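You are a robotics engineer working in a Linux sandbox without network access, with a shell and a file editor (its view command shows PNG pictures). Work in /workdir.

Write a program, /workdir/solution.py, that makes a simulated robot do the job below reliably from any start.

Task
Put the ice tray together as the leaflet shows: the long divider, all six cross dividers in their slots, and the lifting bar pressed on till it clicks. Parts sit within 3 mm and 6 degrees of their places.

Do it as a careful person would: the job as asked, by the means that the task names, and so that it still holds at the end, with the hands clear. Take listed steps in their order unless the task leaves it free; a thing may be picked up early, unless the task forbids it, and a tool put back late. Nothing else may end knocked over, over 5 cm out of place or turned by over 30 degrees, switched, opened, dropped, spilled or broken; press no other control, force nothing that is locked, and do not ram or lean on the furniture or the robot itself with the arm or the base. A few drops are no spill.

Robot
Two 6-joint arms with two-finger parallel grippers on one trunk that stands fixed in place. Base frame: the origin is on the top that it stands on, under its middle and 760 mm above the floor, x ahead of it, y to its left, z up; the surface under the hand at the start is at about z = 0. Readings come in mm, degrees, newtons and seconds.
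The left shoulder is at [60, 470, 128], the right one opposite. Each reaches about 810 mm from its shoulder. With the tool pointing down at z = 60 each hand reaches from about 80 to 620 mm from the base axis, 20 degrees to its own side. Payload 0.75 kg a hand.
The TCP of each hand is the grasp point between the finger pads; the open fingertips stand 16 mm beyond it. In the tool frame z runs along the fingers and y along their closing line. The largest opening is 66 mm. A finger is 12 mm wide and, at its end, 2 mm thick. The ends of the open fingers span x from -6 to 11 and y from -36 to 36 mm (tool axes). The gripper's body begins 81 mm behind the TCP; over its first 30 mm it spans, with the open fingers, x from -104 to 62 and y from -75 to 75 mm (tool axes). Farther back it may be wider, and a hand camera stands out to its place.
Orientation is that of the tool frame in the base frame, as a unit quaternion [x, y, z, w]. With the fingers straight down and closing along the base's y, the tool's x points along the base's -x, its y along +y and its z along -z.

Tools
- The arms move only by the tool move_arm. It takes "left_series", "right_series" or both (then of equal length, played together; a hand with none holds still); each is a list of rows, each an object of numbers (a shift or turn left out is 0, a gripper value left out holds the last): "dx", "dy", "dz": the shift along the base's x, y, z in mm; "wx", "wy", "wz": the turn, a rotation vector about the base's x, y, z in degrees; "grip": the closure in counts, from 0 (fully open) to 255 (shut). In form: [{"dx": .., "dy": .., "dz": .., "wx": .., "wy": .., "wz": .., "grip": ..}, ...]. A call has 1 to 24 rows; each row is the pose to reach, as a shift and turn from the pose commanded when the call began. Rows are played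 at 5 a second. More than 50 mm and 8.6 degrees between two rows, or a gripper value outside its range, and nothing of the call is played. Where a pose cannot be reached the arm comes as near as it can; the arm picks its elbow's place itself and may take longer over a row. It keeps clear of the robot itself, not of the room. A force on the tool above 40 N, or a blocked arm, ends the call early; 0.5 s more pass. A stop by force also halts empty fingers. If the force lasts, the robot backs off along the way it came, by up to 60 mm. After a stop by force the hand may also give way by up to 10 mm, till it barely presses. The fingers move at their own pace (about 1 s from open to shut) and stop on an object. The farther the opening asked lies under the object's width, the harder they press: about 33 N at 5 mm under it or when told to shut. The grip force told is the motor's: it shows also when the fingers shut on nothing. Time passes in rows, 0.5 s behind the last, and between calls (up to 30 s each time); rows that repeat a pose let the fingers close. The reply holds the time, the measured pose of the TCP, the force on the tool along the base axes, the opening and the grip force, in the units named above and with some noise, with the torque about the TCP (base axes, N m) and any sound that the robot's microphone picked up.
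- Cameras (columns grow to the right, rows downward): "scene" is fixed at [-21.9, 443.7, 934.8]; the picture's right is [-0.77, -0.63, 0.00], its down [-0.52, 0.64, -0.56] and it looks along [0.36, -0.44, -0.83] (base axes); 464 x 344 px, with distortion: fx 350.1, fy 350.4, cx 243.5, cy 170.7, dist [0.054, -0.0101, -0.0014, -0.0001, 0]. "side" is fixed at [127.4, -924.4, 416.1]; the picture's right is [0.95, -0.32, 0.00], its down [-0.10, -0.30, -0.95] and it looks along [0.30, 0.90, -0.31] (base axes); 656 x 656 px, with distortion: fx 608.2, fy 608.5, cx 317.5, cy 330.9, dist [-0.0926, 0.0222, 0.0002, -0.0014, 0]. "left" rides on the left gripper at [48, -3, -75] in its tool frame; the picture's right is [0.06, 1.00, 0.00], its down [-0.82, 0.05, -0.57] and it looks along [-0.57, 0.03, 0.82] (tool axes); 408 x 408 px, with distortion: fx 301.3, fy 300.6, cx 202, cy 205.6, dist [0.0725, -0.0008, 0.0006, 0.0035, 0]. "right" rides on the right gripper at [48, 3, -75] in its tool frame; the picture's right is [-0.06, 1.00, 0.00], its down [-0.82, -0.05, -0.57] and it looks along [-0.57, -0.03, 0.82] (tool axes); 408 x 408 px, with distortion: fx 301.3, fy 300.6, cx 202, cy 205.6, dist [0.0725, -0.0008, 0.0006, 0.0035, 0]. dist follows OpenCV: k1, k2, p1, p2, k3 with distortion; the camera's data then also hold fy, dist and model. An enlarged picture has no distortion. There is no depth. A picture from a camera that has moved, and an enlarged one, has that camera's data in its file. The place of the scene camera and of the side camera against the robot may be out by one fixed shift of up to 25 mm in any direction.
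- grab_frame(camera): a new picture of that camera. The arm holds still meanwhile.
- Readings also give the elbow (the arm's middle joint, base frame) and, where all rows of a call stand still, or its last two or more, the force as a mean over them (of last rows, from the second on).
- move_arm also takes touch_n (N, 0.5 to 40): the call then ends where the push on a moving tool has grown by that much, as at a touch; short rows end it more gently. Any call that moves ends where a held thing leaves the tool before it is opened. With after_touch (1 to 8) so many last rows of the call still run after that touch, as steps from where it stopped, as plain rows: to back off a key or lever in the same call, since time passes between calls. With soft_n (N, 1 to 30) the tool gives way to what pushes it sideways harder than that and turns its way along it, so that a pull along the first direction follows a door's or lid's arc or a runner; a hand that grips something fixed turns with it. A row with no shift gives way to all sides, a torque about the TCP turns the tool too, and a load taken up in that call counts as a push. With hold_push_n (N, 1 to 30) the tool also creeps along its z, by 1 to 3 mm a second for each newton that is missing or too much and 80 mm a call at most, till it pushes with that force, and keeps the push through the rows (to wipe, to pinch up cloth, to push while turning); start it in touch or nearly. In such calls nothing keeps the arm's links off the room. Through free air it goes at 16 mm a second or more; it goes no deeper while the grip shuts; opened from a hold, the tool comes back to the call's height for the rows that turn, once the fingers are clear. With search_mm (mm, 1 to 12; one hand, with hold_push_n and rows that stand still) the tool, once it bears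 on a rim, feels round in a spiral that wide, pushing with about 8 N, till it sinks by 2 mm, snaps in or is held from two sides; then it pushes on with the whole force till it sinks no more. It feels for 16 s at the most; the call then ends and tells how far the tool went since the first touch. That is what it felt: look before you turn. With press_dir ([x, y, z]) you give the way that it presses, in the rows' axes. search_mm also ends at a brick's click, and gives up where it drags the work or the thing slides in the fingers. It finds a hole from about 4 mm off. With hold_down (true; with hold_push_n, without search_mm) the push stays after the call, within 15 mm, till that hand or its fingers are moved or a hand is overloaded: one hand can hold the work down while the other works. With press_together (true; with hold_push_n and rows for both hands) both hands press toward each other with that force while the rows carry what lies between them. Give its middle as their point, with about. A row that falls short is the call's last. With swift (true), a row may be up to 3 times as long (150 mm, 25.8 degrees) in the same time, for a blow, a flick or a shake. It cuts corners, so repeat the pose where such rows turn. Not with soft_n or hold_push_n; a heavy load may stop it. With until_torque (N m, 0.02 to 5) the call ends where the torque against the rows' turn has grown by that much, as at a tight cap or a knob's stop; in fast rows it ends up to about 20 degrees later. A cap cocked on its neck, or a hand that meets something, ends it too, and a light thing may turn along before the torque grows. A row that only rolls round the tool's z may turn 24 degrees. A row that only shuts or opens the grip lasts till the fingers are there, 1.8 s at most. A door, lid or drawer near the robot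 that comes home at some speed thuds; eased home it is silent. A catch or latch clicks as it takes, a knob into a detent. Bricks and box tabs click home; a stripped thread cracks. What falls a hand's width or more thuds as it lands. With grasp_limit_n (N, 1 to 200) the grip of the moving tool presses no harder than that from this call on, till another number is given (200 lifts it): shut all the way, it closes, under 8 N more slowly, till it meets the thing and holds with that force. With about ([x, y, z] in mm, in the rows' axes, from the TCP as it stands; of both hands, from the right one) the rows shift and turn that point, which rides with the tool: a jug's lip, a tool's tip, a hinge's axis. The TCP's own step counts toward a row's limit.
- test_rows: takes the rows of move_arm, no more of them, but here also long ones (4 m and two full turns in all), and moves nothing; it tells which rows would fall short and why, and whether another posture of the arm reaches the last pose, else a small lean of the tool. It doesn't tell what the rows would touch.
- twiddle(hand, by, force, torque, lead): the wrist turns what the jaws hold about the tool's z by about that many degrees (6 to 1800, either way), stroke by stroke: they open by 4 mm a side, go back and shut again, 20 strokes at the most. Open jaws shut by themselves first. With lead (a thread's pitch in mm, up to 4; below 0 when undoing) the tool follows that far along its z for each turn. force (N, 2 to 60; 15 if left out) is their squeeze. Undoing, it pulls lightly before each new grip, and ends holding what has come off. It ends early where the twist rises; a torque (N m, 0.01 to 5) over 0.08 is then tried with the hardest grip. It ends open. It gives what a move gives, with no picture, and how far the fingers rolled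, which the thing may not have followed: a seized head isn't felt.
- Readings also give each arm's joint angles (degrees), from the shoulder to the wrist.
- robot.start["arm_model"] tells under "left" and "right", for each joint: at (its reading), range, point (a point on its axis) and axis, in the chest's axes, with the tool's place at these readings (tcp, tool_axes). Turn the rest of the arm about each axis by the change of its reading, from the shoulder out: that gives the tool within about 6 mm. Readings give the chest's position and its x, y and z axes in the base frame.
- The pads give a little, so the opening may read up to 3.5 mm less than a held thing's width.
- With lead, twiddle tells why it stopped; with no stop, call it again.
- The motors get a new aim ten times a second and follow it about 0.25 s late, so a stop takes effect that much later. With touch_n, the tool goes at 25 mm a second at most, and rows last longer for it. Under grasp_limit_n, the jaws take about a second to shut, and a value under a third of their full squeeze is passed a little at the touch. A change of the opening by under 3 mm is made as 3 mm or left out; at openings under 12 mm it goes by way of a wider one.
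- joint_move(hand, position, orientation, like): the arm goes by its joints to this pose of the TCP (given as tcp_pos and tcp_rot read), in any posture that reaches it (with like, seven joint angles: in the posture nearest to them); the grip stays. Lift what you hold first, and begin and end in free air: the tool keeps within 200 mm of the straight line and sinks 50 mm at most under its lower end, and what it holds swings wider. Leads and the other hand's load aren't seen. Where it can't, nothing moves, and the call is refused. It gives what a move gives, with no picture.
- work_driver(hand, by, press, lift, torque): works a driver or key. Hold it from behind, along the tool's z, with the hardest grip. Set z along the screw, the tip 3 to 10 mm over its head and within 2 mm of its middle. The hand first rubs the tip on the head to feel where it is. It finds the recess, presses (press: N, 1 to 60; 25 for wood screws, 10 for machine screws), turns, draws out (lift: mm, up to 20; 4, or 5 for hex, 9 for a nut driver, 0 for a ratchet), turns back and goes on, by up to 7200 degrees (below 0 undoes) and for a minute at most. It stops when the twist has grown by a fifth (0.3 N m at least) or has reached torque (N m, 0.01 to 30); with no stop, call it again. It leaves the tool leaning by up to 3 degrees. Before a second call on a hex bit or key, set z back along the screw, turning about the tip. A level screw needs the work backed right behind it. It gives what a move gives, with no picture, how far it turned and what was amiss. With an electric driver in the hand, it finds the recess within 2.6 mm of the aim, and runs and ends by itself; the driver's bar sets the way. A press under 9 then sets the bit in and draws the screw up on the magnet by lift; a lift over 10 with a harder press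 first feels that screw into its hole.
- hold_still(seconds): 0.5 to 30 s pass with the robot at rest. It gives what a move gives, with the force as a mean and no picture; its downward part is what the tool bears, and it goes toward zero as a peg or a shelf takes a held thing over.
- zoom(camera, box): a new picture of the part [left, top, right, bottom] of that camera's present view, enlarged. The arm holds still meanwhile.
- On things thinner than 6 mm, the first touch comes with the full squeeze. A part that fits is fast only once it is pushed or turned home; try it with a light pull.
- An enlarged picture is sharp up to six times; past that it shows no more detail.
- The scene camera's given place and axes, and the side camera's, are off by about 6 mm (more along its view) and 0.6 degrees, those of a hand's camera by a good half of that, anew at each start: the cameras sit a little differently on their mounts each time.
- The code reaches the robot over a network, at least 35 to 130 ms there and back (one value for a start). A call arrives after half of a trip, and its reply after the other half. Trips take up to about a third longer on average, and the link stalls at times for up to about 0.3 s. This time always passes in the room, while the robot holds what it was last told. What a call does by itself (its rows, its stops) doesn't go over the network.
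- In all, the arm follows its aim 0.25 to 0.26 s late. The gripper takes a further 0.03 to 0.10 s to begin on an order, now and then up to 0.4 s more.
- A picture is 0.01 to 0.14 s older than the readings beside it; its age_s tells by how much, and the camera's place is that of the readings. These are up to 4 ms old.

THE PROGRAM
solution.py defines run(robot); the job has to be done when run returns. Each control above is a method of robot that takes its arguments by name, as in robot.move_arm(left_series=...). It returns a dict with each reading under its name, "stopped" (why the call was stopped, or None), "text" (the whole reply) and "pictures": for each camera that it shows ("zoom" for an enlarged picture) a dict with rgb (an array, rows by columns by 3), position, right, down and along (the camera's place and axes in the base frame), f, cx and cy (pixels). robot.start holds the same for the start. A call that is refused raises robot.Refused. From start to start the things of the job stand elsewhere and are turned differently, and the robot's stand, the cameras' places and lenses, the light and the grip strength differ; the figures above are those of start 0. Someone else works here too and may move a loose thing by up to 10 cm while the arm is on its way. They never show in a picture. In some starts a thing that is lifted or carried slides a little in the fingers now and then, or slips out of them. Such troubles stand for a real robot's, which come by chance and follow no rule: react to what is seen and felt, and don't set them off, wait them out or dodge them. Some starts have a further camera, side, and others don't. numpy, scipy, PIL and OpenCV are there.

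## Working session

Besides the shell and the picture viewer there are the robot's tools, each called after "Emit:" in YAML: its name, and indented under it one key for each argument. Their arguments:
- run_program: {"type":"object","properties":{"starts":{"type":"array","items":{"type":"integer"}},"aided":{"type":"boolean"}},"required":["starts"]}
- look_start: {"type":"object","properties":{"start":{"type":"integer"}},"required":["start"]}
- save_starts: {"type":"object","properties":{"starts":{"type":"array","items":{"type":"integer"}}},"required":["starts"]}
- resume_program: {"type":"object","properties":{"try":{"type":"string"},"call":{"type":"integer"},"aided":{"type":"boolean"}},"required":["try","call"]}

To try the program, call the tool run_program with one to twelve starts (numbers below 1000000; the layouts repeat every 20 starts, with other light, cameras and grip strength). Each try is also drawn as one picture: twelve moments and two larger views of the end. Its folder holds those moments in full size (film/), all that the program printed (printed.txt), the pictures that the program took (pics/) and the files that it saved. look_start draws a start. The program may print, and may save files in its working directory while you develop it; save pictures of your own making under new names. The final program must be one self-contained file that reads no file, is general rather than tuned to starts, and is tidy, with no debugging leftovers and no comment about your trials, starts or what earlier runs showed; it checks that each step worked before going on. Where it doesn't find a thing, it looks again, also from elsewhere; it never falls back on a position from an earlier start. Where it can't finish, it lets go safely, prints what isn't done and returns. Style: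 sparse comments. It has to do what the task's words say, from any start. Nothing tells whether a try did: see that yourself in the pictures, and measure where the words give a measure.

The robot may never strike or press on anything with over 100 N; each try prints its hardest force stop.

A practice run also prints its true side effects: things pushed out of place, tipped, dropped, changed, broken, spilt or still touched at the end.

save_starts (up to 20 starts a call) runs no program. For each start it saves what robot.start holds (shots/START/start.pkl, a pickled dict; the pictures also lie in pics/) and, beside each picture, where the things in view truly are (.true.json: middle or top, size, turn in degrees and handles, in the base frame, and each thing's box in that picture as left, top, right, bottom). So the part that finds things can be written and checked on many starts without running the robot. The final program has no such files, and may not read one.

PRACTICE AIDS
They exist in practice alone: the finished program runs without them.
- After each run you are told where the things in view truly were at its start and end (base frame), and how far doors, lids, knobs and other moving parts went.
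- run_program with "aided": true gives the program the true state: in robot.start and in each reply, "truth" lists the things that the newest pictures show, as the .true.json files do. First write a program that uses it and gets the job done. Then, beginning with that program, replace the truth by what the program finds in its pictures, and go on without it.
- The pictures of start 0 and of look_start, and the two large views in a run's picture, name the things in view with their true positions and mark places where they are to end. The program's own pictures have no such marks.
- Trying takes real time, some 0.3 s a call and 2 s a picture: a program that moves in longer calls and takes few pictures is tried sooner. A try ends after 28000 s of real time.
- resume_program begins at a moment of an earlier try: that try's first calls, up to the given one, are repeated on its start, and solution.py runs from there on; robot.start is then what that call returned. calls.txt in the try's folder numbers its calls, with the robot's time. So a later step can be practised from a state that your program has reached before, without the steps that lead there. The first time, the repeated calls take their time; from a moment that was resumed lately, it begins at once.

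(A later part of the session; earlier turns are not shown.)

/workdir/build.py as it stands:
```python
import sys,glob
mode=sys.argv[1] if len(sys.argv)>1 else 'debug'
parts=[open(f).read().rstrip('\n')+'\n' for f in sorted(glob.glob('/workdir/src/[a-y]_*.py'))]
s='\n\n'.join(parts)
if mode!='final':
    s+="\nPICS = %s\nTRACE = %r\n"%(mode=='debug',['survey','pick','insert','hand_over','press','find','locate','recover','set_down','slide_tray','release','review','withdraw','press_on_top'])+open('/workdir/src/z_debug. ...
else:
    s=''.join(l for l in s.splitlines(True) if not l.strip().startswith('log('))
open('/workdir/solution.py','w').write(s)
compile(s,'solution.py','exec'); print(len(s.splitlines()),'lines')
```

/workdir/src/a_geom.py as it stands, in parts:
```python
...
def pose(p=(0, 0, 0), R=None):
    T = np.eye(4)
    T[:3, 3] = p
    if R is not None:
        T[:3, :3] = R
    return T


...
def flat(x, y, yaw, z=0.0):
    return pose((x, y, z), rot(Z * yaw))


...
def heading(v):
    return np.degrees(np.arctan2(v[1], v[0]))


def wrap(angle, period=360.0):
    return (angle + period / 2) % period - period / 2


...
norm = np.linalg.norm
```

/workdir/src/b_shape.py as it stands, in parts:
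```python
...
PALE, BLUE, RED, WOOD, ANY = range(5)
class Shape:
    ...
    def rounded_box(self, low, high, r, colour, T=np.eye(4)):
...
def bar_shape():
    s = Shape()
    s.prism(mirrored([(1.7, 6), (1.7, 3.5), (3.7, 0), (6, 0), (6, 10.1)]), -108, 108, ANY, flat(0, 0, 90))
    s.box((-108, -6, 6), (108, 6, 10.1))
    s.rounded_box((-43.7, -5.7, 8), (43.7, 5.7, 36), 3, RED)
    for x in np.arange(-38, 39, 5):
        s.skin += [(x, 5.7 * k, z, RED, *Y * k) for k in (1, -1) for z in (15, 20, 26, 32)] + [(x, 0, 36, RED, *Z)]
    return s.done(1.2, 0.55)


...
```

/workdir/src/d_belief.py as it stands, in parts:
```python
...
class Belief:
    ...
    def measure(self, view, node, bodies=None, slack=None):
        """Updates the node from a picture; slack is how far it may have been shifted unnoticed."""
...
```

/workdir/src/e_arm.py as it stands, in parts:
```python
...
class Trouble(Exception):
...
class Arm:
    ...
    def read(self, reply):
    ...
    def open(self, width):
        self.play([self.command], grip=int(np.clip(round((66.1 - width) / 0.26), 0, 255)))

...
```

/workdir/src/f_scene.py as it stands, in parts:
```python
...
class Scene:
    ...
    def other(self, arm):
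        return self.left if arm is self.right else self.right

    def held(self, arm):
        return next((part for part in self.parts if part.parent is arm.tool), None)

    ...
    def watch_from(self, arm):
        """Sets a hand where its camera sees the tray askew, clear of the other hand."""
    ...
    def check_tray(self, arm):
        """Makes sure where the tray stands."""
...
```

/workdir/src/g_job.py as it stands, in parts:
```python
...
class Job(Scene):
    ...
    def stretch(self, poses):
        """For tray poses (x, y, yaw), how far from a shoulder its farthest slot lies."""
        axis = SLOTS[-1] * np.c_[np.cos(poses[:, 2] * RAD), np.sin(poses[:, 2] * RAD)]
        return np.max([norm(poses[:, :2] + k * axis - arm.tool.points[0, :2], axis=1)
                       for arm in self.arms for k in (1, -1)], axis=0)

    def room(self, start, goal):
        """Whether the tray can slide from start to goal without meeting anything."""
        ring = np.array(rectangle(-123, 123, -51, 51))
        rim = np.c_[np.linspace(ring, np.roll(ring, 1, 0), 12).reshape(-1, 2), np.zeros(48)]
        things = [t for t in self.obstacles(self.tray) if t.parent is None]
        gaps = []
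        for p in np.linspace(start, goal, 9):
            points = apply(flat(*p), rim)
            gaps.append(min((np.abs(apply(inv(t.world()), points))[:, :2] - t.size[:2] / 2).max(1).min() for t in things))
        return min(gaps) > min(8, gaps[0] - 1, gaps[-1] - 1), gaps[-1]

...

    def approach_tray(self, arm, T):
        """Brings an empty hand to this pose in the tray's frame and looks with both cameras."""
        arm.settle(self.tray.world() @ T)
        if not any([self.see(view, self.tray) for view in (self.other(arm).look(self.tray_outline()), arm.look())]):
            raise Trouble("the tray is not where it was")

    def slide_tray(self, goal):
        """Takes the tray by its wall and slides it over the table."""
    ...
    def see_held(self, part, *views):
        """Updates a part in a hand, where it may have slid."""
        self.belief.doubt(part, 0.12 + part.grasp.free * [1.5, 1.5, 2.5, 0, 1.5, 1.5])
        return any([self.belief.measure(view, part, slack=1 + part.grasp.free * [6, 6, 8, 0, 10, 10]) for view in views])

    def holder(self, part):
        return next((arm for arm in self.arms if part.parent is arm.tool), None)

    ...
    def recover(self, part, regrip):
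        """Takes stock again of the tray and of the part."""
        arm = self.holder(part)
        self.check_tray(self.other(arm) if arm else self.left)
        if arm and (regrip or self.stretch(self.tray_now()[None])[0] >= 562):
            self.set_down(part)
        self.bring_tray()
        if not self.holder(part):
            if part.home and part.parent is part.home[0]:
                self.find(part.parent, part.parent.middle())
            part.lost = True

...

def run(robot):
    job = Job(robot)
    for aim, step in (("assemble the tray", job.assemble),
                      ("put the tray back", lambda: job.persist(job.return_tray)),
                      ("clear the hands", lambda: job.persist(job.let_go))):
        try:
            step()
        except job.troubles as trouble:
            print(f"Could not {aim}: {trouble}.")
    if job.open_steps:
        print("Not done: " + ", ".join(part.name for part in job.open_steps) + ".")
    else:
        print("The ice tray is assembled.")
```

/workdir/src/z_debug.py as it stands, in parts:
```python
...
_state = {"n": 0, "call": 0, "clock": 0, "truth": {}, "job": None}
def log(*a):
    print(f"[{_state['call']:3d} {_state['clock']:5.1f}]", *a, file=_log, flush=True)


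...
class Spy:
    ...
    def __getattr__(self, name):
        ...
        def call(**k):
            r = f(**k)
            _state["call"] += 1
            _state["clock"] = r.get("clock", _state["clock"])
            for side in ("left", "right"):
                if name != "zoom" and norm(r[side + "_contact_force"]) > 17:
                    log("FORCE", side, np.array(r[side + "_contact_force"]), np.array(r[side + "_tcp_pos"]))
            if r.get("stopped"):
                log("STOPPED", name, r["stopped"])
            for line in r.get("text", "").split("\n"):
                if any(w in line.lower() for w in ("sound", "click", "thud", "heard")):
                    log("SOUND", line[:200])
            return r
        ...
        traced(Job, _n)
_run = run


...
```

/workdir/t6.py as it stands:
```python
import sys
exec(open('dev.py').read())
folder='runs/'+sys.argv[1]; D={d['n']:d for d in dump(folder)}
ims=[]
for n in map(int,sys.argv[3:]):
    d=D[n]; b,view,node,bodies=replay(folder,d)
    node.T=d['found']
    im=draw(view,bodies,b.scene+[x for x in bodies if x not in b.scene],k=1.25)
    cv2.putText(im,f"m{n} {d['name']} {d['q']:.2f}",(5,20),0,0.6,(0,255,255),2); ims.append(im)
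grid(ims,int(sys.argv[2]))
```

Emit:
run_program:
  starts: [43,49,58,44,45,46,47,48]

```text
start 43: the program ran to its end; ended at 611 s after 411 calls; force stops 0; side effects: none; picture: runs/022_start43/film.png
truly, at the start (base frame, mm): ice tray middle [341.0, -41.0, 18.0], turned 3.0 degrees; long divider middle [333.0, -313.0, 31.0], turned -88.0 degrees; cross divider middle [306.0, 335.0, 34.0], turned 2.0 degrees; cross divider middle [307.0, 297.0, 34.0], turned 2.0 degrees; cross divider middle [309.0, 259.0, 34.0], turned 2.0 degrees; cross divider middle [310.0, 222.0, 34.0], turned 2.0 degrees; cross divider middle [311.0, 184.0, 34.0], turned 2.0 degrees; cross divider middle [312.0, 146.0, 34.0], turned 2.0 degrees; lifting bar middle [231.0, -361.0, 12.0], turned 92.0 degrees; divider rack middle [309.0, 240.0, 11.0], turned -88.0 degrees; coffee mill crank middle [650.0, -14.0, 237.0], turned to 0.0 degrees (shut 0.0, open 360.0); drying board middle [303.0, -314.0, 11.0], turned -88.0 degrees; ice tray leaflet middle [646.0, -271.0, 133.0], turned -85.0 degrees; nutcracker lever middle [667.0, 412.0, 200.0], turned to 100.0 degrees (shut 0.0, open 100.0); nutcracker middle [527.0, 412.0, 29.0], turned -90.0 degrees
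truly, at the end (base frame, mm): ice tray middle [339.0, -32.0, 18.0], turned 4.0 degrees; long divider middle [340.0, -31.0, 25.0], turned -176.0 degrees; cross divider middle [424.0, -26.0, 28.0], turned 94.0 degrees; cross divider middle [390.0, -28.0, 28.0], turned 94.0 degrees; cross divider middle [357.0, -30.0, 28.0], turned -86.0 degrees; cross divider middle [322.0, -33.0, 28.0], turned -86.0 degrees; cross divider middle [288.0, -35.0, 28.0], turned -86.0 degrees; cross divider middle [254.0, -37.0, 28.0], turned -86.0 degrees; lifting bar middle [340.0, -31.0, 50.0], turned -176.0 degrees; drying board middle [303.0, -314.0, 11.0], turned -88.0 degrees; divider rack middle [309.0, 241.0, 11.0], turned -88.0 degrees; folded white t-shirt middle [271.0, -370.0, -174.0], turned -89.0 degrees
truly, parts that move: coffee mill crank turns from 0 (shut) to 360 (open) degrees: 0 at the start, 0 to 0 on the way, 0 at the end; nutcracker lever turns from 0 (shut) to 100 (open) degrees: 100 at the start, 100 to 100 on the way, 100 at the end
The ice tray is assembled.

start 49: the program ran to its end; ended at 689 s after 420 calls; force stops 0; side effects: none; picture: runs/022_start49/film.png
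truly, at the start (base frame, mm): ice tray middle [258.0, -20.0, 18.0], turned -90.0 degrees; long divider middle [276.0, -311.0, 31.0], turned -86.0 degrees; cross divider middle [258.0, 345.0, 34.0], turned 1.0 degrees; cross divider middle [259.0, 307.0, 34.0], turned 1.0 degrees; cross divider middle [259.0, 269.0, 34.0], turned 1.0 degrees; cross divider middle [260.0, 231.0, 34.0], turned 1.0 degrees; cross divider middle [260.0, 193.0, 34.0], turned 1.0 degrees; cross divider middle [261.0, 155.0, 34.0], turned 1.0 degrees; lifting bar middle [316.0, -328.0, 13.0], turned 94.0 degrees; nutcracker lever middle [617.0, 412.0, 200.0], turned to 100.0 degrees (shut 0.0, open 100.0); coffee mill crank middle [600.0, -14.0, 237.0], turned to 0.0 degrees (shut 0.0, open 360.0); nutcracker middle [477.0, 412.0, 29.0], turned -90.0 degrees; divider rack middle [259.0, 250.0, 11.0], turned -89.0 degrees; crisper box middle [493.0, 572.0, 86.0], turned -90.0 degrees; drying board middle [246.0, -313.0, 11.0], turned -86.0 degrees; ice tray leaflet middle [599.0, -308.0, 133.0], turned -86.0 degrees
truly, at the end (base frame, mm): ice tray middle [254.0, -14.0, 18.0], turned -88.0 degrees; long divider middle [253.0, -13.0, 25.0], turned -88.0 degrees; cross divider middle [250.0, 71.0, 28.0], turned -178.0 degrees; cross divider middle [252.0, 37.0, 28.0], turned -178.0 degrees; cross divider middle [253.0, 4.0, 28.0], turned -178.0 degrees; cross divider middle [254.0, -30.0, 28.0], turned -178.0 degrees; cross divider middle [256.0, -65.0, 28.0], turned 2.0 degrees; cross divider middle [257.0, -99.0, 28.0], turned 2.0 degrees; lifting bar middle [253.0, -13.0, 50.0], turned -88.0 degrees; divider rack middle [259.0, 249.0, 11.0], turned -89.0 degrees; drying board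 middle [246.0, -313.0, 11.0], turned -86.0 degrees
truly, parts that move: nutcracker lever turns from 0 (shut) to 100 (open) degrees: 100 at the start, 100 to 100 on the way, 100 at the end; coffee mill crank turns from 0 (shut) to 360 (open) degrees: 0 at the start, 0 to 0 on the way, 0 at the end
The ice tray is assembled.

start 58: the program ran to its end; ended at 715 s after 479 calls; force stops 0; side effects: none; picture: runs/022_start58/film.png
truly, at the start (base frame, mm): ice tray middle [316.0, 0.0, 18.0], turned -90.0 degrees; long divider middle [331.0, -293.0, 31.0], turned -90.0 degrees; cross divider middle [308.0, 355.0, 34.0], turned 0.0 degrees; cross divider middle [308.0, 317.0, 34.0], turned 0.0 degrees; cross divider middle [308.0, 279.0, 34.0], turned 0.0 degrees; cross divider middle [308.0, 241.0, 34.0], turned 0.0 degrees; cross divider middle [308.0, 203.0, 34.0], turned 0.0 degrees; cross divider middle [308.0, 165.0, 34.0], turned 0.0 degrees; lifting bar middle [224.0, -285.0, 12.0], turned -95.0 degrees; nutcracker lever middle [667.0, 412.0, 200.0], turned to 100.0 degrees (shut 0.0, open 100.0); crisper box middle [475.0, 556.0, 86.0], turned -90.0 degrees; nutcracker middle [527.0, 412.0, 29.0], turned -90.0 degrees; divider rack middle [308.0, 260.0, 11.0], turned -90.0 degrees; drying board middle [301.0, -293.0, 11.0], turned -90.0 degrees; coffee mill crank middle [650.0, -14.0, 237.0], turned to 0.0 degrees (shut 0.0, open 360.0)
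truly, at the end (base frame, mm): ice tray middle [309.0, 7.0, 18.0], turned -88.0 degrees; long divider middle [309.0, 7.0, 25.0], turned -88.0 degrees; cross divider middle [307.0, 92.0, 28.0], turned -178.0 degrees; cross divider middle [307.0, 58.0, 28.0], turned -179.0 degrees; cross divider middle [308.0, 24.0, 28.0], turned 1.0 degrees; cross divider middle [309.0, -10.0, 28.0], turned 2.0 degrees; cross divider middle [310.0, -44.0, 28.0], turned 2.0 degrees; cross divider middle [311.0, -78.0, 28.0], turned 1.0 degrees; lifting bar middle [309.0, 7.0, 50.0], turned -88.0 degrees; divider rack middle [308.0, 260.0, 11.0], turned -90.0 degrees; drying board middle [300.0, -293.0, 11.0], turned -90.0 degrees
truly, parts that move: nutcracker lever turns from 0 (shut) to 100 (open) degrees: 100 at the start, 100 to 100 on the way, 100 at the end; coffee mill crank turns from 0 (shut) to 360 (open) degrees: 0 at the start, 0 to 0 on the way, 0 at the end
The ice tray is assembled.

start 44: the program ran to its end; ended at 629 s after 409 calls; force stops 0; side effects: none; picture: runs/022_start44/film.png
truly, at the start (base frame, mm): ice tray middle [331.0, -7.0, 18.0], turned -59.0 degrees; long divider middle [331.0, -294.0, 31.0], turned -89.0 degrees; cross divider middle [308.0, 355.0, 34.0], turned 0.0 degrees; cross divider middle [308.0, 317.0, 34.0], turned 0.0 degrees; cross divider middle [308.0, 279.0, 34.0], turned 0.0 degrees; cross divider middle [308.0, 241.0, 34.0], turned 0.0 degrees; cross divider middle [308.0, 203.0, 34.0], turned 0.0 degrees; cross divider middle [308.0, 165.0, 34.0], turned 0.0 degrees; lifting bar middle [271.0, -295.0, 34.0], turned -89.0 degrees; nutcracker lever middle [667.0, 412.0, 200.0], turned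 to 100.0 degrees (shut 0.0, open 100.0); crisper box middle [475.0, 556.0, 86.0], turned -90.0 degrees; divider rack middle [308.0, 260.0, 11.0], turned -90.0 degrees; nutcracker middle [527.0, 412.0, 29.0], turned -90.0 degrees; drying board middle [301.0, -294.0, 11.0], turned -89.0 degrees; coffee mill crank middle [650.0, -14.0, 237.0], turned to 0.0 degrees (shut 0.0, open 360.0); ice tray leaflet middle [634.0, -233.0, 133.0], turned -97.0 degrees
truly, at the end (base frame, mm): ice tray middle [242.0, 38.0, 18.0], turned -22.0 degrees; long divider middle [241.0, 38.0, 25.0], turned -22.0 degrees; cross divider middle [163.0, 70.0, 28.0], turned 69.0 degrees; cross divider middle [194.0, 58.0, 28.0], turned 69.0 degrees; cross divider middle [226.0, 45.0, 28.0], turned -112.0 degrees; cross divider middle [258.0, 32.0, 28.0], turned -112.0 degrees; cross divider middle [289.0, 20.0, 28.0], turned -112.0 degrees; cross divider middle [321.0, 7.0, 28.0], turned -112.0 degrees; lifting bar middle [241.0, 37.0, 50.0], turned -22.0 degrees; drying board middle [298.0, -294.0, 11.0], turned -89.0 degrees; divider rack middle [308.0, 256.0, 11.0], turned -90.0 degrees; ice tray leaflet middle [634.0, -233.0, 133.0], turned -97.0 degrees; coffee mill crank middle [650.0, -14.0, 237.0], turned to 0.0 degrees (shut 0.0, open 360.0)
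truly, parts that move: nutcracker lever turns from 0 (shut) to 100 (open) degrees: 100 at the start, 100 to 100 on the way, 100 at the end; coffee mill crank turns from 0 (shut) to 360 (open) degrees: 0 at the start, 0 to 0 on the way, 0 at the end
Trying again: the right arm was stopped (stopped in row 1 (right hand): the held thing left the tool; the commanded pose is now the measured one).
The ice tray is assembled.

start 45: the program ran to its end; ended at 649 s after 429 calls; force stops 0; side effects: none; picture: runs/022_start45/film.png
truly, at the start (base frame, mm): ice tray middle [339.0, -9.0, 18.0], turned -135.0 degrees; long divider middle [338.0, -310.0, 31.0], turned -90.0 degrees; cross divider middle [308.0, 355.0, 34.0], turned 0.0 degrees; cross divider middle [308.0, 317.0, 34.0], turned 0.0 degrees; cross divider middle [308.0, 279.0, 34.0], turned 0.0 degrees; cross divider middle [308.0, 241.0, 34.0], turned 0.0 degrees; cross divider middle [308.0, 203.0, 34.0], turned 0.0 degrees; cross divider middle [308.0, 165.0, 34.0], turned 0.0 degrees; lifting bar middle [278.0, -310.0, 34.0], turned -90.0 degrees; divider rack middle [308.0, 260.0, 11.0], turned -90.0 degrees; coffee mill crank middle [650.0, -14.0, 237.0], turned to 0.0 degrees (shut 0.0, open 360.0); drying board middle [308.0, -310.0, 11.0], turned -90.0 degrees; ice tray leaflet middle [631.0, -353.0, 133.0], turned -87.0 degrees
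truly, at the end (base frame, mm): ice tray middle [333.0, -13.0, 18.0], turned -135.0 degrees; long divider middle [333.0, -12.0, 25.0], turned -135.0 degrees; cross divider middle [393.0, 48.0, 28.0], turned 135.0 degrees; cross divider middle [369.0, 24.0, 28.0], turned 135.0 degrees; cross divider middle [345.0, 0.0, 28.0], turned -44.0 degrees; cross divider middle [321.0, -25.0, 28.0], turned -45.0 degrees; cross divider middle [297.0, -49.0, 28.0], turned -45.0 degrees; cross divider middle [273.0, -73.0, 28.0], turned -45.0 degrees; lifting bar middle [333.0, -12.0, 50.0], turned -135.0 degrees; divider rack middle [308.0, 259.0, 11.0], turned -90.0 degrees; drying board middle [308.0, -310.0, 11.0], turned -90.0 degrees; ice tray leaflet middle [631.0, -353.0, 133.0], turned -87.0 degrees; nutcracker middle [527.0, 412.0, 29.0], turned -90.0 degrees; coffee mill crank middle [650.0, -14.0, 237.0], turned to 0.0 degrees (shut 0.0, open 360.0); nutcracker lever middle [667.0, 412.0, 200.0], turned to 100.0 degrees (shut 0.0, open 100.0); crisper box middle [475.0, 556.0, 86.0], turned -90.0 degrees
truly, parts that move: coffee mill crank turns from 0 (shut) to 360 (open) degrees: 0 at the start, 0 to 0 on the way, 0 at the end; nutcracker lever turns from 0 (shut) to 100 (open) degrees: 100 at the start, 100 to 100 on the way, 100 at the end
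The ice tray is assembled.

start 46: the program ran to its end; ended at 669 s after 416 calls; force stops 0; side effects: none; picture: runs/022_start46/film.png
truly, at the start (base frame, mm): ice tray middle [342.0, 77.0, 18.0], turned 161.0 degrees; long divider middle [338.0, -260.0, 31.0], turned -90.0 degrees; cross divider middle [308.0, 405.0, 34.0], turned 0.0 degrees; cross divider middle [308.0, 367.0, 34.0], turned 0.0 degrees; cross divider middle [308.0, 329.0, 34.0], turned 0.0 degrees; cross divider middle [308.0, 291.0, 34.0], turned 0.0 degrees; cross divider middle [308.0, 253.0, 34.0], turned 0.0 degrees; cross divider middle [308.0, 215.0, 34.0], turned 0.0 degrees; lifting bar middle [278.0, -260.0, 34.0], turned -90.0 degrees; divider rack middle [308.0, 310.0, 11.0], turned -90.0 degrees; drying board middle [308.0, -260.0, 11.0], turned -90.0 degrees; coffee mill crank middle [650.0, 36.0, 237.0], turned to 0.0 degrees (shut 0.0, open 360.0); nutcracker lever middle [667.0, 462.0, 200.0], turned to 100.0 degrees (shut 0.0, open 100.0); crisper box middle [475.0, 606.0, 86.0], turned -90.0 degrees; nutcracker middle [527.0, 462.0, 29.0], turned -90.0 degrees; ice tray leaflet middle [656.0, -203.0, 133.0], turned -87.0 degrees
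truly, at the end (base frame, mm): ice tray middle [342.0, 77.0, 18.0], turned 159.0 degrees; long divider middle [342.0, 78.0, 25.0], turned -21.0 degrees; cross divider middle [262.0, 108.0, 28.0], turned 69.0 degrees; cross divider middle [294.0, 96.0, 28.0], turned 69.0 degrees; cross divider middle [326.0, 84.0, 28.0], turned 69.0 degrees; cross divider middle [358.0, 72.0, 28.0], turned 69.0 degrees; cross divider middle [390.0, 60.0, 28.0], turned -111.0 degrees; cross divider middle [421.0, 48.0, 28.0], turned -111.0 degrees; lifting bar middle [342.0, 78.0, 50.0], turned -21.0 degrees; divider rack middle [308.0, 315.0, 11.0], turned -90.0 degrees; drying board middle [308.0, -260.0, 11.0], turned -90.0 degrees; ice tray leaflet middle [656.0, -203.0, 133.0], turned -87.0 degrees; coffee mill crank middle [650.0, 36.0, 237.0], turned to 0.0 degrees (shut 0.0, open 360.0); crisper box middle [475.0, 606.0, 86.0], turned -90.0 degrees; nutcracker middle [527.0, 463.0, 29.0], turned -90.0 degrees; nutcracker lever middle [667.0, 462.0, 200.0], turned to 100.0 degrees (shut 0.0, open 100.0)
truly, parts that move: coffee mill crank turns from 0 (shut) to 360 (open) degrees: 0 at the start, 0 to 0 on the way, 0 at the end; nutcracker lever turns from 0 (shut) to 100 (open) degrees: 100 at the start, 100 to 100 on the way, 100 at the end
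Trying again: the lifting bar caught on its way in.
The ice tray is assembled.

start 47: the program ran to its end; ended at 613 s after 427 calls; force stops 0; side effects: none; picture: runs/022_start47/film.png
truly, at the start (base frame, mm): ice tray middle [341.0, -30.0, 18.0], turned -37.0 degrees; long divider middle [330.0, -294.0, 31.0], turned -90.0 degrees; cross divider middle [283.0, 320.0, 34.0], turned 4.0 degrees; cross divider middle [286.0, 282.0, 34.0], turned 4.0 degrees; cross divider middle [289.0, 244.0, 34.0], turned 4.0 degrees; cross divider middle [292.0, 207.0, 34.0], turned 4.0 degrees; cross divider middle [295.0, 169.0, 34.0], turned 4.0 degrees; cross divider middle [298.0, 131.0, 34.0], turned 4.0 degrees; lifting bar middle [270.0, -294.0, 34.0], turned -90.0 degrees; divider rack middle [290.0, 225.0, 11.0], turned -86.0 degrees; drying board middle [300.0, -294.0, 11.0], turned -90.0 degrees; coffee mill crank middle [650.0, -14.0, 237.0], turned to 0.0 degrees (shut 0.0, open 360.0); nutcracker lever middle [667.0, 412.0, 200.0], turned to 100.0 degrees (shut 0.0, open 100.0); nutcracker middle [527.0, 412.0, 29.0], turned -90.0 degrees
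truly, at the end (base frame, mm): ice tray middle [341.0, -35.0, 18.0], turned -36.0 degrees; long divider middle [341.0, -36.0, 25.0], turned 144.0 degrees; cross divider middle [410.0, -85.0, 28.0], turned 54.0 degrees; cross divider middle [382.0, -65.0, 28.0], turned 54.0 degrees; cross divider middle [355.0, -45.0, 28.0], turned -126.0 degrees; cross divider middle [327.0, -25.0, 28.0], turned -126.0 degrees; cross divider middle [300.0, -5.0, 28.0], turned -126.0 degrees; cross divider middle [273.0, 15.0, 28.0], turned -126.0 degrees; lifting bar middle [340.0, -37.0, 50.0], turned 144.0 degrees; divider rack middle [290.0, 229.0, 11.0], turned -85.0 degrees; drying board middle [298.0, -294.0, 11.0], turned -90.0 degrees; ice tray leaflet middle [634.0, -318.0, 133.0], turned -82.0 degrees; coffee mill crank middle [650.0, -14.0, 237.0], turned to 0.0 degrees (shut 0.0, open 360.0); nutcracker middle [527.0, 412.0, 29.0], turned -90.0 degrees
truly, parts that move: coffee mill crank turns from 0 (shut) to 360 (open) degrees: 0 at the start, 0 to 0 on the way, 0 at the end; nutcracker lever turns from 0 (shut) to 100 (open) degrees: 100 at the start, 100 to 100 on the way, 100 at the end
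The ice tray is assembled.

start 48: the program ran to its end; ended at 681 s after 445 calls; force stops 0; side effects: none; picture: runs/022_start48/film.png
truly, at the start (base frame, mm): ice tray middle [338.0, -49.0, 18.0], turned 149.0 degrees; long divider middle [330.0, -324.0, 31.0], turned -93.0 degrees; cross divider middle [302.0, 345.0, 34.0], turned 2.0 degrees; cross divider middle [303.0, 307.0, 34.0], turned 2.0 degrees; cross divider middle [305.0, 269.0, 34.0], turned 2.0 degrees; cross divider middle [307.0, 231.0, 34.0], turned 2.0 degrees; cross divider middle [308.0, 193.0, 34.0], turned 2.0 degrees; cross divider middle [310.0, 155.0, 34.0], turned 2.0 degrees; lifting bar middle [270.0, -320.0, 34.0], turned -93.0 degrees; divider rack middle [306.0, 250.0, 11.0], turned -88.0 degrees; coffee mill crank middle [650.0, -14.0, 237.0], turned to 0.0 degrees (shut 0.0, open 360.0); drying board middle [300.0, -322.0, 11.0], turned -93.0 degrees; nutcracker lever middle [667.0, 412.0, 200.0], turned to 100.0 degrees (shut 0.0, open 100.0); nutcracker middle [527.0, 412.0, 29.0], turned -90.0 degrees; crisper box middle [475.0, 556.0, 86.0], turned -90.0 degrees; ice tray leaflet middle [639.0, -283.0, 133.0], turned -96.0 degrees
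truly, at the end (base frame, mm): ice tray middle [340.0, -50.0, 18.0], turned 149.0 degrees; long divider middle [340.0, -49.0, 25.0], turned 149.0 degrees; cross divider middle [413.0, -93.0, 28.0], turned 59.0 degrees; cross divider middle [384.0, -76.0, 28.0], turned 59.0 degrees; cross divider middle [355.0, -58.0, 28.0], turned 59.0 degrees; cross divider middle [325.0, -41.0, 28.0], turned -121.0 degrees; cross divider middle [296.0, -23.0, 28.0], turned -121.0 degrees; cross divider middle [267.0, -6.0, 28.0], turned -121.0 degrees; lifting bar middle [340.0, -49.0, 50.0], turned 149.0 degrees; divider rack middle [306.0, 251.0, 11.0], turned -88.0 degrees; drying board middle [299.0, -322.0, 11.0], turned -93.0 degrees; ice tray leaflet middle [639.0, -283.0, 133.0], turned -96.0 degrees; coffee mill crank middle [650.0, -14.0, 237.0], turned to 0.0 degrees (shut 0.0, open 360.0); nutcracker middle [527.0, 412.0, 29.0], turned -90.0 degrees; nutcracker lever middle [667.0, 412.0, 200.0], turned to 100.0 degrees (shut 0.0, open 100.0)
truly, parts that move: coffee mill crank turns from 0 (shut) to 360 (open) degrees: 0 at the start, 0 to 0 on the way, 0 at the end; nutcracker lever turns from 0 (shut) to 100 (open) degrees: 100 at the start, 100 to 100 on the way, 100 at the end
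Trying again: the long divider caught on its way in.
The ice tray is assembled.
```

```bash
cd /workdir/runs; grep -n -B6 -A22 "STOPPED" 022_start44/log.txt | cut -c1-150; tail -22 022_start44/log.txt | grep -v " m[0-9][0-9][0-9] " | cut -c1-120; grep -n "behind" 022_start44/log.txt
```

```text
28-[ 46  67.0] m019 R long div q=0.88 d=[ 0.1  0.2 -0.  -0.1  0.2  0.1] s=[0.3 0.2 0.3 0.1 0.1 0.1] t=0.1
29-[ 49  71.3] at grasp [ 0.5  0.8 -0.8  0.1 -0.2  0.2]
30-[ 51  73.4] gap 1.9 3.0 32.5
31-[ 54  76.3] m020 R long div q=0.70 d=[ 1.  -1.5  4.2  0.5  3.4  0.5] s=[2.2 0.4 3.1 0.4 1.9 0.4] t=0.4
32-[ 54  76.3] in hand [ 0.8 -1.1  3.3  0.5  2.3  0.4]
33-[ 54  76.3] > insert long divider
34:[ 55  77.4] STOPPED move_arm stopped in row 1 (right hand): the held thing left the tool; the commanded pose is now the measured one
35-[ 55  77.4] TROUBLE the right arm was stopped (stopped in row 1 (right hand): the held thing left the tool; the commanded pose is now the measured 
36-[ 55  77.4] > withdraw
37-[ 59  83.0] > recover long divider 
38-[ 60  83.0] m021 L tray     q=0.88 d=[-2.1 -1.2  1.3  0.6  0.  -0.2] s=[0.7 0.7 0.5 0.1 0.1 0.2] t=0.4
39-[ 60  83.0] > locate long divider
40-[ 63  88.9] m022 R board    q=0.84 d=[-4.1 -4.3 -0.2 -0.5  0.1  0.3] s=[4.1 3.9 2.7 0.5 0.5 0.5] t=0.5
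41-[ 65  92.8] m023 R board    q=0.73 d=[ 1.2  0.7  1.7  0.7 -0.   0.1] s=[2.8 2.5 1.9 0.4 0.4 0.4] t=0.5
42-[ 67  98.2] m024 R board    q=0.74 d=[ 1.2 -1.4  0.1  1.3 -0.1  0. ] s=[2.6 3.1 2.4 0.5 0.3 0.4] t=0.5
43-[ 67  98.2] m025 F long div q=0.78 d=[-0.1  0.6 -0.6  1.3 -0.2  0.1] s=[4.  0.7 4.  3.  5.  1. ] t=1.3
44-[ 67  98.2] m026 F long div q=0.70 d=[-0.4  1.8 -6.7  6.5 -0.3  0.1] s=[4.  0.7 4.  3.  5.  1. ] t=1.0
45-[ 67  98.2] m027 F long div q=0.64 d=[ -0.    1.4 -19.6   7.   -1.   -0.3] s=[4.  0.7 4.  3.  5.  1. ] t=1.0
46-[ 67  98.2] inspect [np.float64(0.78), np.float64(0.7), np.float64(0.64)] (array([ 334.2, -299.1,    9.4]), array([-0.2,  0. , 10. ]))
47-[ 67  98.2] > pick long divider
48-[ 67  98.2] grasp ('right', 0, array([ 3.2,  0. , 33. ]), 8.0, array([ 35.,   3., 124.,  -4.,  51., 124.])) ('right', 0, array([-3.2,  0. , 33. ]),
49-[ 70 109.2] m028 R board    q=0.85 d=[-0.7  0.3 -0.8  0.2 -0.2 -0.3] s=[2.3 2.5 1.9 0.5 0.4 0.4] t=0.5
50-[ 70 109.2] m029 R long div q=0.89 d=[-2.4 -1.7  5.5 -0.6  1.9 -0.8] s=[2.6 2.5 2.1 3.  1.5 1.1] t=0.2
51-[ 73 113.1] m030 R board    q=0.82 d=[ 2.2  0.7 -2.5 -0.3 -0.  -0. ] s=[1.  0.9 0.7 0.2 0.2 0.3] t=0.5
52-[ 73 113.1] m031 R long div q=0.84 d=[-2.5  0.4  3.2  0.1  1.3 -0.1] s=[0.7 0.5 1.  0.3 0.4 0.2] t=0.4
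53-[ 76 116.2] m032 R board    q=0.76 d=[-0.1 -0.  -0.4 -0.1 -0.  -0.1] s=[0.7 0.7 0.5 0.1 0.1 0.2] t=0.5
54-[ 76 116.2] m033 R long div q=0.78 d=[-2.4  0.5  3.5  0.1  1.3 -0.2] s=[0.5 0.4 0.7 0.2 0.3 0.1] t=0.4
55-[ 79 120.8] at grasp [ 0.2  0.7 -0.9  0.1  0.1  0.1]
56-[ 81 123.2] gap 1.9 3.0 33.0
[408 621.8] seated (True, array([ 0. , -0.2, -0. ,  1.8, -0.1, -0.1])) (True, array([ 0.6, -0.1,  1.5, -2.7, -0.1,  0.2]
[409 621.8] > withdraw
[409 621.8] tray [253.5  36.1  -0.3] 158.2
[409 621.8] rack [320.1 254.7   0.6] 89.7
[409 621.8] board [ 301.4 -299.3   -0.1] -89.9
[409 621.8] left offsets [-1.6 -0.5  0.5  3.6 -3.4  2.3]
[409 621.8] right offsets [-2.7  0.2 -0.   3.4  0.5 -2. ]
[409 621.8] cpu 155.168760269
18:[ 31  47.3] behind [-0.9 -0.1  0. ] [ 1.9  4.8 -1.9]
```

```bash
cd /workdir/runs; grep -B17 -m1 "TROUBLE" 022_start46/log.txt | cut -c1-130; echo; grep -B17 -m1 "TROUBLE" 022_start48/log.txt | cut -c1-130
```

```text
[339 506.1] m250 R lifting  q=0.42 d=[-5.  -0.2  5.5 -0.3  0.9 -0.2] s=[0.5 0.2 0.5 0.2 0.2 0.1] t=0.4
[339 506.1] m251 R lifting  Wq=0.67 d=[-6.9 -0.1  7.2 -0.1  1.2 -0.2] s=[0.5 0.2 0.5 0.2 0.2 0.1] t=0.4
[339 506.1] error [ 0.6  0.4 25.6  0.2  0.   0. ] [-8.5  0.1  6.9  0.   1.9 -0.1]
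[342 517.1] m252 L tray     q=0.84 d=[-1.   0.5 -1.9  0.  -0.1 -0.2] s=[0.7 0.6 0.2 0.1 0.1 0.2] t=1.1
[342 517.1] m253 R tray     q=0.55 d=[0.3 0.4 0.1 0.5 0.1 0.3] s=[0.8 0.7 0.6 0.1 0.1 0.2] t=1.7
[342 517.1] m254 R tray     Wq=0.55 d=[0.3 0.4 0.1 0.5 0.1 0.3] s=[0.8 0.7 0.6 0.1 0.1 0.2] t=2.7
[342 517.1] m255 L lifting  q=0.85 d=[ 4.9  2.5 -6.7  0.8 -1.5 -0.1] s=[2.4 0.4 4.9 0.3 1.6 0.2] t=0.4
[342 517.1] m256 R lifting  q=0.36 d=[-5.6 -0.3  6.2 -0.6  1.2  0.1] s=[0.5 0.2 0.5 0.2 0.2 0.1] t=0.4
[342 517.1] m257 R lifting  Wq=0.68 d=[-7.3 -0.1  7.6 -0.3  1.5  0. ] s=[0.5 0.2 0.5 0.2 0.2 0.1] t=0.4
[342 517.1] error [-0.5 -2.  12.9 -0.4  0.2 -0.1] [-8.6  0.1  6.9  0.   1.9 -0.1]
[345 528.3] m258 L tray     q=0.85 d=[-1.   0.  -2.1 -0.  -0.1  0.1] s=[0.7 0.6 0.2 0.1 0.  0.2] t=1.0
[345 528.3] m259 R tray     q=0.47 d=[-0.  -0.1 -0.1  0.3  0.3  0.3] s=[0.7 0.7 0.5 0.1 0.1 0.2] t=1.2
[345 528.3] m260 R tray     Wq=0.47 d=[-0.  -0.1 -0.1  0.3  0.3  0.3] s=[0.7 0.7 0.5 0.1 0.1 0.2] t=2.2
[345 528.3] m261 L lifting  q=0.85 d=[ 4.9  2.8 -6.7  0.8 -2.1  0.1] s=[2.4 0.5 4.9 0.3 1.6 0.2] t=0.4
[345 528.3] m262 R lifting  q=0.31 d=[-5.9 -0.4  6.5 -0.7  0.9 -0. ] s=[0.6 0.2 0.6 0.2 0.2 0.1] t=0.4
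[345 528.3] m263 R lifting  Wq=0.70 d=[-7.  -0.   7.4 -0.1  1.1 -0.1] s=[0.6 0.2 0.6 0.2 0.2 0.1] t=0.4
[345 528.3] error [-0.7 -1.2  7.4 -0.6 -0.9  0.1] [-8.5  0.3  7.1  0.2  0.9 -0.1]
[345 528.3] TROUBLE the lifting bar caught on its way in

[ 58  76.1] > insert long divider
[ 65  86.3] m021 L tray     q=0.92 d=[ 1.5 -1.1 -2.2 -0.   0.3  0.2] s=[0.6 0.8 0.6 0.1 0.1 0.2] t=0.4
[ 65  86.3] m022 R tray     q=0.83 d=[ 1.   2.9 -4.4  0.2 -0.2 -0.3] s=[3.3 3.3 3.  0.4 0.5 0.6] t=0.7
[ 65  86.3] m023 L long div q=0.82 d=[ 1.3  0.8  0.4 -0.3 -0.5 -0. ] s=[1.8 0.7 2.7 0.3 1.6 0.3] t=0.6
[ 65  86.3] m024 R long div q=0.72 d=[-0.6 -0.  -0.6 -0.   0.5  0. ] s=[0.6 0.2 0.6 0.2 0.2 0.1] t=0.4
[ 65  86.3] error [-1.5 -0.3 58.7 -0.5  0.2  0.2] [-0.3 -0.   2.7 -0.4  0.5  0. ]
[ 68  89.9] m025 L tray     q=0.92 d=[ 0.2  0.5 -1.1  0.2  0.2  0. ] s=[0.6 0.7 0.4 0.1 0.1 0.3] t=0.4
[ 68  89.9] m026 R tray     q=0.86 d=[ 0.2  0.1  0.4 -0.2 -0.1 -0.1] s=[0.7 0.7 0.5 0.2 0.1 0.3] t=0.6
[ 68  89.9] m027 L long div q=0.86 d=[ 0.1  0.4 -0.2  0.6  0.  -0.1] s=[1.7 0.5 2.6 0.2 1.6 0.2] t=0.6
[ 68  89.9] m028 R long div q=0.67 d=[ 0.  -0.  -0.1  0.   0.1  0.1] s=[0.4 0.2 0.4 0.1 0.2 0.1] t=0.4
[ 68  89.9] error [-0.2  1.  37.6  0.6 -0.   0.3] [-0.2 -0.   2.8 -0.2  0.5  0.1]
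[ 72  98.4] m029 L tray     q=0.92 d=[-1.   0.1 -0.4  0.1  0.3  0.3] s=[0.6 0.6 0.3 0.1 0.1 0.2] t=0.4
[ 72  98.4] m030 R tray     q=0.83 d=[-0.4  0.5 -0.2 -0.2  0.  -0.1] s=[0.7 0.7 0.5 0.1 0.1 0.3] t=0.6
[ 72  98.4] m031 L long div q=0.87 d=[-0.   0.3  0.   0.4 -0.2 -0.1] s=[1.7 0.4 2.6 0.2 1.6 0.2] t=0.2
[ 72  98.4] m032 R long div q=0.62 d=[ 0.1 -0.  -0.2 -0.2  0.2  0.1] s=[0.4 0.2 0.4 0.1 0.2 0.1] t=0.3
[ 72  98.4] m033 R long div Wq=0.82 d=[ 3.5 -0.3 12.7  1.1 -1.8 -0.1] s=[0.4 0.2 0.4 0.1 0.2 0.1] t=0.3
[ 72  98.4] error [ 2.8 -0.7 31.5  1.1 -1.7 -0.2] [ 3.4 -0.2 15.7  1.  -1.4 -0.1]
[ 72  98.4] TROUBLE the long divider caught on its way in
```

```bash
cd /workdir; python3 t6.py 022_start46 3 250 251 255 && cp /tmp/m.png /tmp/a.png; python3 t6.py 022_start48 3 32 33 31 && python3 -c "
import cv2,numpy as np
cv2.imwrite('/tmp/m.png',np.vstack([cv2.imread('/tmp/a.png'),cv2.imread('/tmp/m.png')]))"
```

```text
(no output)
```

View /tmp/m.png

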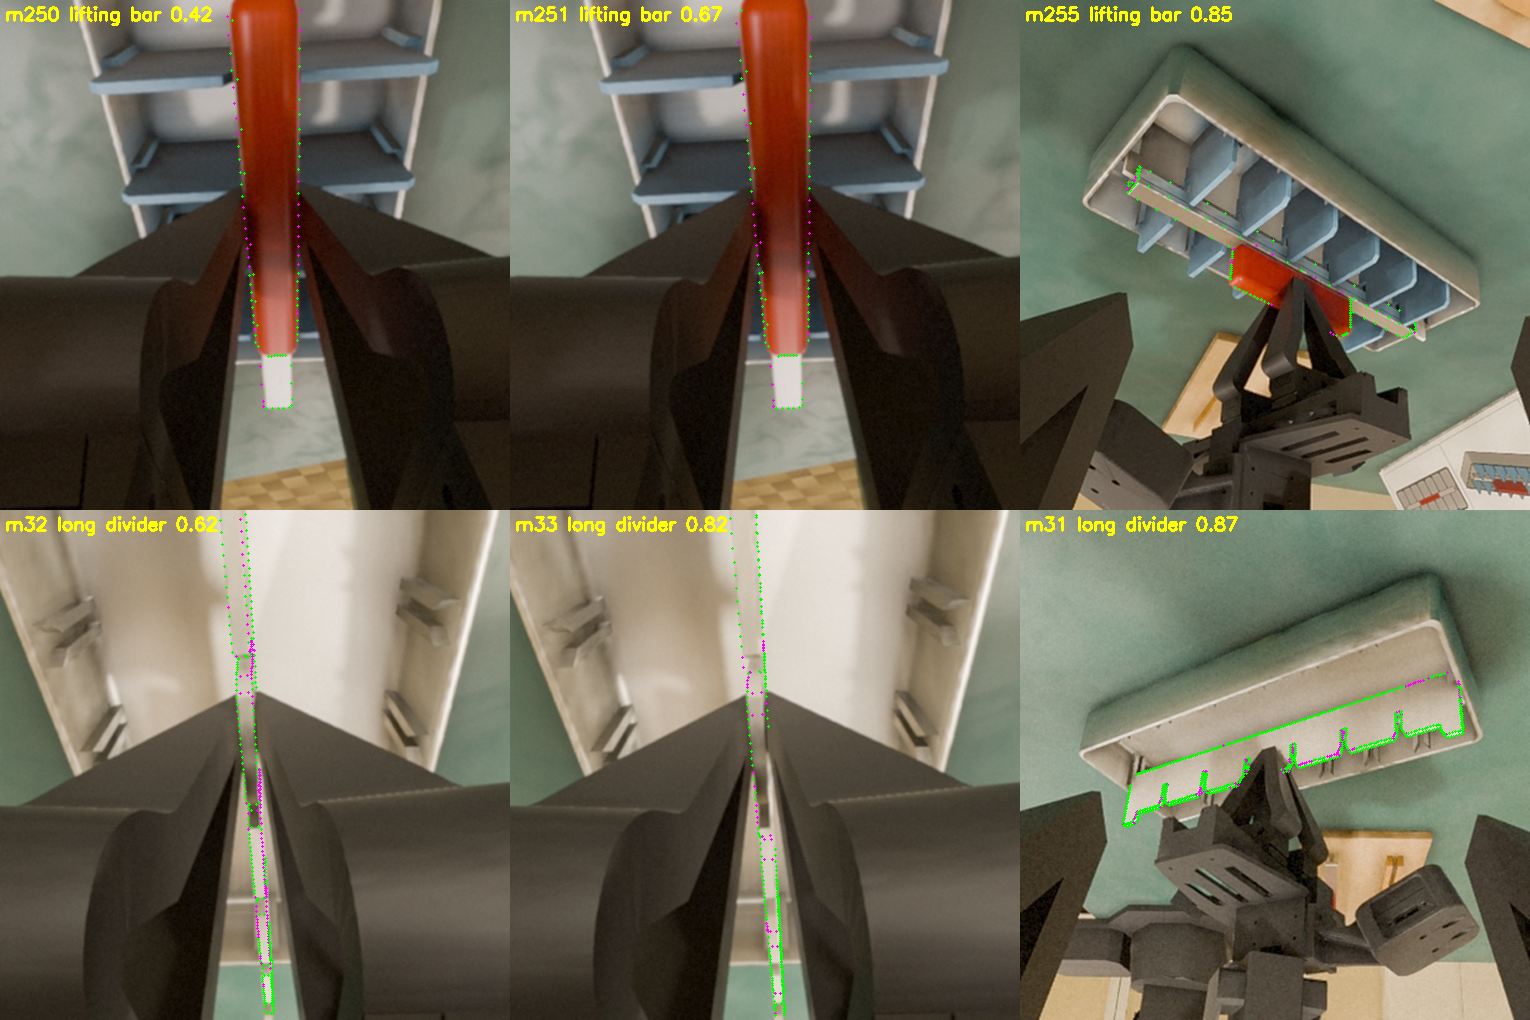

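```bash
cd /workdir; python3 - <<'E'
def sub(f,a,b):
    s=open(f).read(); assert s.count(a)==1,(f,a,s.count(a)); open(f,'w').write(s.replace(a,b))
f='src/b_shape.py'
sub(f,"s.rounded_box((-43.7, -5.7, 8), (43.7, 5.7, 36), 3, RED)","s.rounded_box((-43.9, -6, 8), (43.9, 6, 36), 3, RED)")
sub(f,"(x, 5.7 * k, z, RED","(x, 6 * k, z, RED")
f='src/g_job.py'
sub(f,"""        return any([self.belief.measure(view, part, slack=1 + part.grasp.free * [6, 6, 8, 0, 10, 10]) for view in views])
""","""        seen, slack = False, 1 + part.grasp.free * [6, 6, 8, 0, 10, 10]
        for view in views:
            seen |= self.belief.measure(view, part, slack=None if seen else slack)
        return seen
""")
s=open(f).read()
a=s.index("        return min(gaps) > min(8"); b=s.index("    def approach_tray")
s=s[:a]+'''        return min(gaps) > min(8, gaps[0] - 1) and gaps[-1] > 14

    def tray_now(self):
        return np.array([*self.tray.T[:2, 3], heading(self.tray.T[:3, 0])])

    def move_tray(self, wish, stretch=np.inf):
        """Slides the tray as near to wish as the room and this limit on the stretch allow."""
        now = self.tray_now()
        moves = np.mgrid[-200:201:10, -200:201:10, -90:91:6].reshape(3, -1).T
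        goals = wish + moves[np.argsort(norm(moves * [1, 1, 1.3], axis=1))]
        for goal in goals[(self.stretch(goals) < stretch) & (goals[:, 0] > 235)]:
            if self.room(now, goal):
                return self.slide_tray(flat(*goal))
        raise Trouble("there is no room to move the tray")

    def tray_in_reach(self):
        return self.stretch(self.tray_now()[None])[0] < 562

    def bring_tray(self):
        """Sees to it that both hands reach all slots with the fingers upright."""
        if not self.tray_in_reach():
            self.tray_home = self.tray_now() if self.tray_home is None else self.tray_home
            self.move_tray(self.tray_now(), 548)

    def return_tray(self):
        if self.tray_home is not None and not self.open_steps:
            self.check_tray(self.left)
            way = self.tray_home - self.tray_now()
            way[2] = wrap(way[2], 180)
            if norm(way * [1, 1, 1.7]) > 25:
                self.move_tray(self.tray_now() + way)

'''+s[b:]
s=s.replace("if arm and (regrip or self.stretch(self.tray_now()[None])[0] >= 562):","if arm and (regrip or not self.tray_in_reach()):")
open(f,'w').write(s)

f='src/z_debug.py'
sub(f,"""            r = f(**k)
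            _state["call"] += 1
""","""            drop = _state.pop("drop", None) if name == "move_arm" else None
            if drop is not None:
                (key, rows), = k.items()
                rows = rows[:max(1, int(round(drop * len(rows))))]
                rows = rows[:16] + [dict(rows[:16][-1], grip=g) for g in (255, 255, 190, 190, 190, 255, 255, 255)]
                if _state["wide"]:
                    rows = [dict(r, grip=140) if r.get("grip") == 190 else r for r in rows]
                r = dict(f(**{key: rows}), stopped="injected drop")
                log("INJECT drop at", np.array(r[key[:-7] + "_tcp_pos"]))
            else:
                r = f(**k)
            _state["call"] += 1
""")
sub(f,"""_run = run
""","""_insert, _pick = Job.insert, Job.pick


def insert(self, part):
    if _state["plan"].get(part.name, [None])[0] == "drop":
        self.watch_from(self.other(self.holder(part)))
        _state["drop"], _state["wide"] = _state["plan"].pop(part.name)[1], part is self.bar
    if _state["plan"].get(part.name, [None])[0] == "tray":
        shove(self.tray, _state["plan"].pop(part.name)[1])
    return _insert(self, part)


def shove(thing, move):
    log("INJECT shove", thing.name, move)
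    thing.T = pose((move[0], move[1], 0)) @ thing.T @ flat(0, 0, move[2])


def pick(self, part):
    if _state["plan"].get(part.name, [None])[0] == "source":
        shove(part.parent or part, _state["plan"].pop(part.name)[1])
    return _pick(self, part)


Job.insert, Job.pick = insert, pick
if INJECT == "top":
    _press = Job.press
    Job.press = lambda self, arm: None if self.held(arm) else _press(self, arm)
_run = run
""")
sub(f,"""def run(robot):
    try:
""","""def run(robot):
    rng = np.random.default_rng(int(np.asarray(robot.start["pictures"]["scene"]["rgb"]).sum()))
    names = ["long divider", f"cross divider {rng.integers(1, 4)}", f"cross divider {rng.integers(4, 7)}", "lifting bar"]
    _state["plan"] = {}
    if INJECT == "drop":
        _state["plan"] = {n: ("drop", rng.uniform(0.1, 1)) for n in names}
    if INJECT == "shove":
        for n in names:
            a, r = rng.uniform(0, 6.28), rng.uniform(15, 100)
            _state["plan"][n] = (rng.choice(["tray", "source"]), np.array([r * np.cos(a), r * np.sin(a), rng.uniform(-15, 15)]))
    log("plan", _state["plan"])
    try:
""")
f='build.py'
sub(f,'''s+="\\nPICS = %s''','''s+="\\nINJECT = %r"%(sys.argv[2] if len(sys.argv)>2 else None)+"\\nPICS = %s''')
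E
python3 build.py nopics drop
```

```text
1788 lines
```

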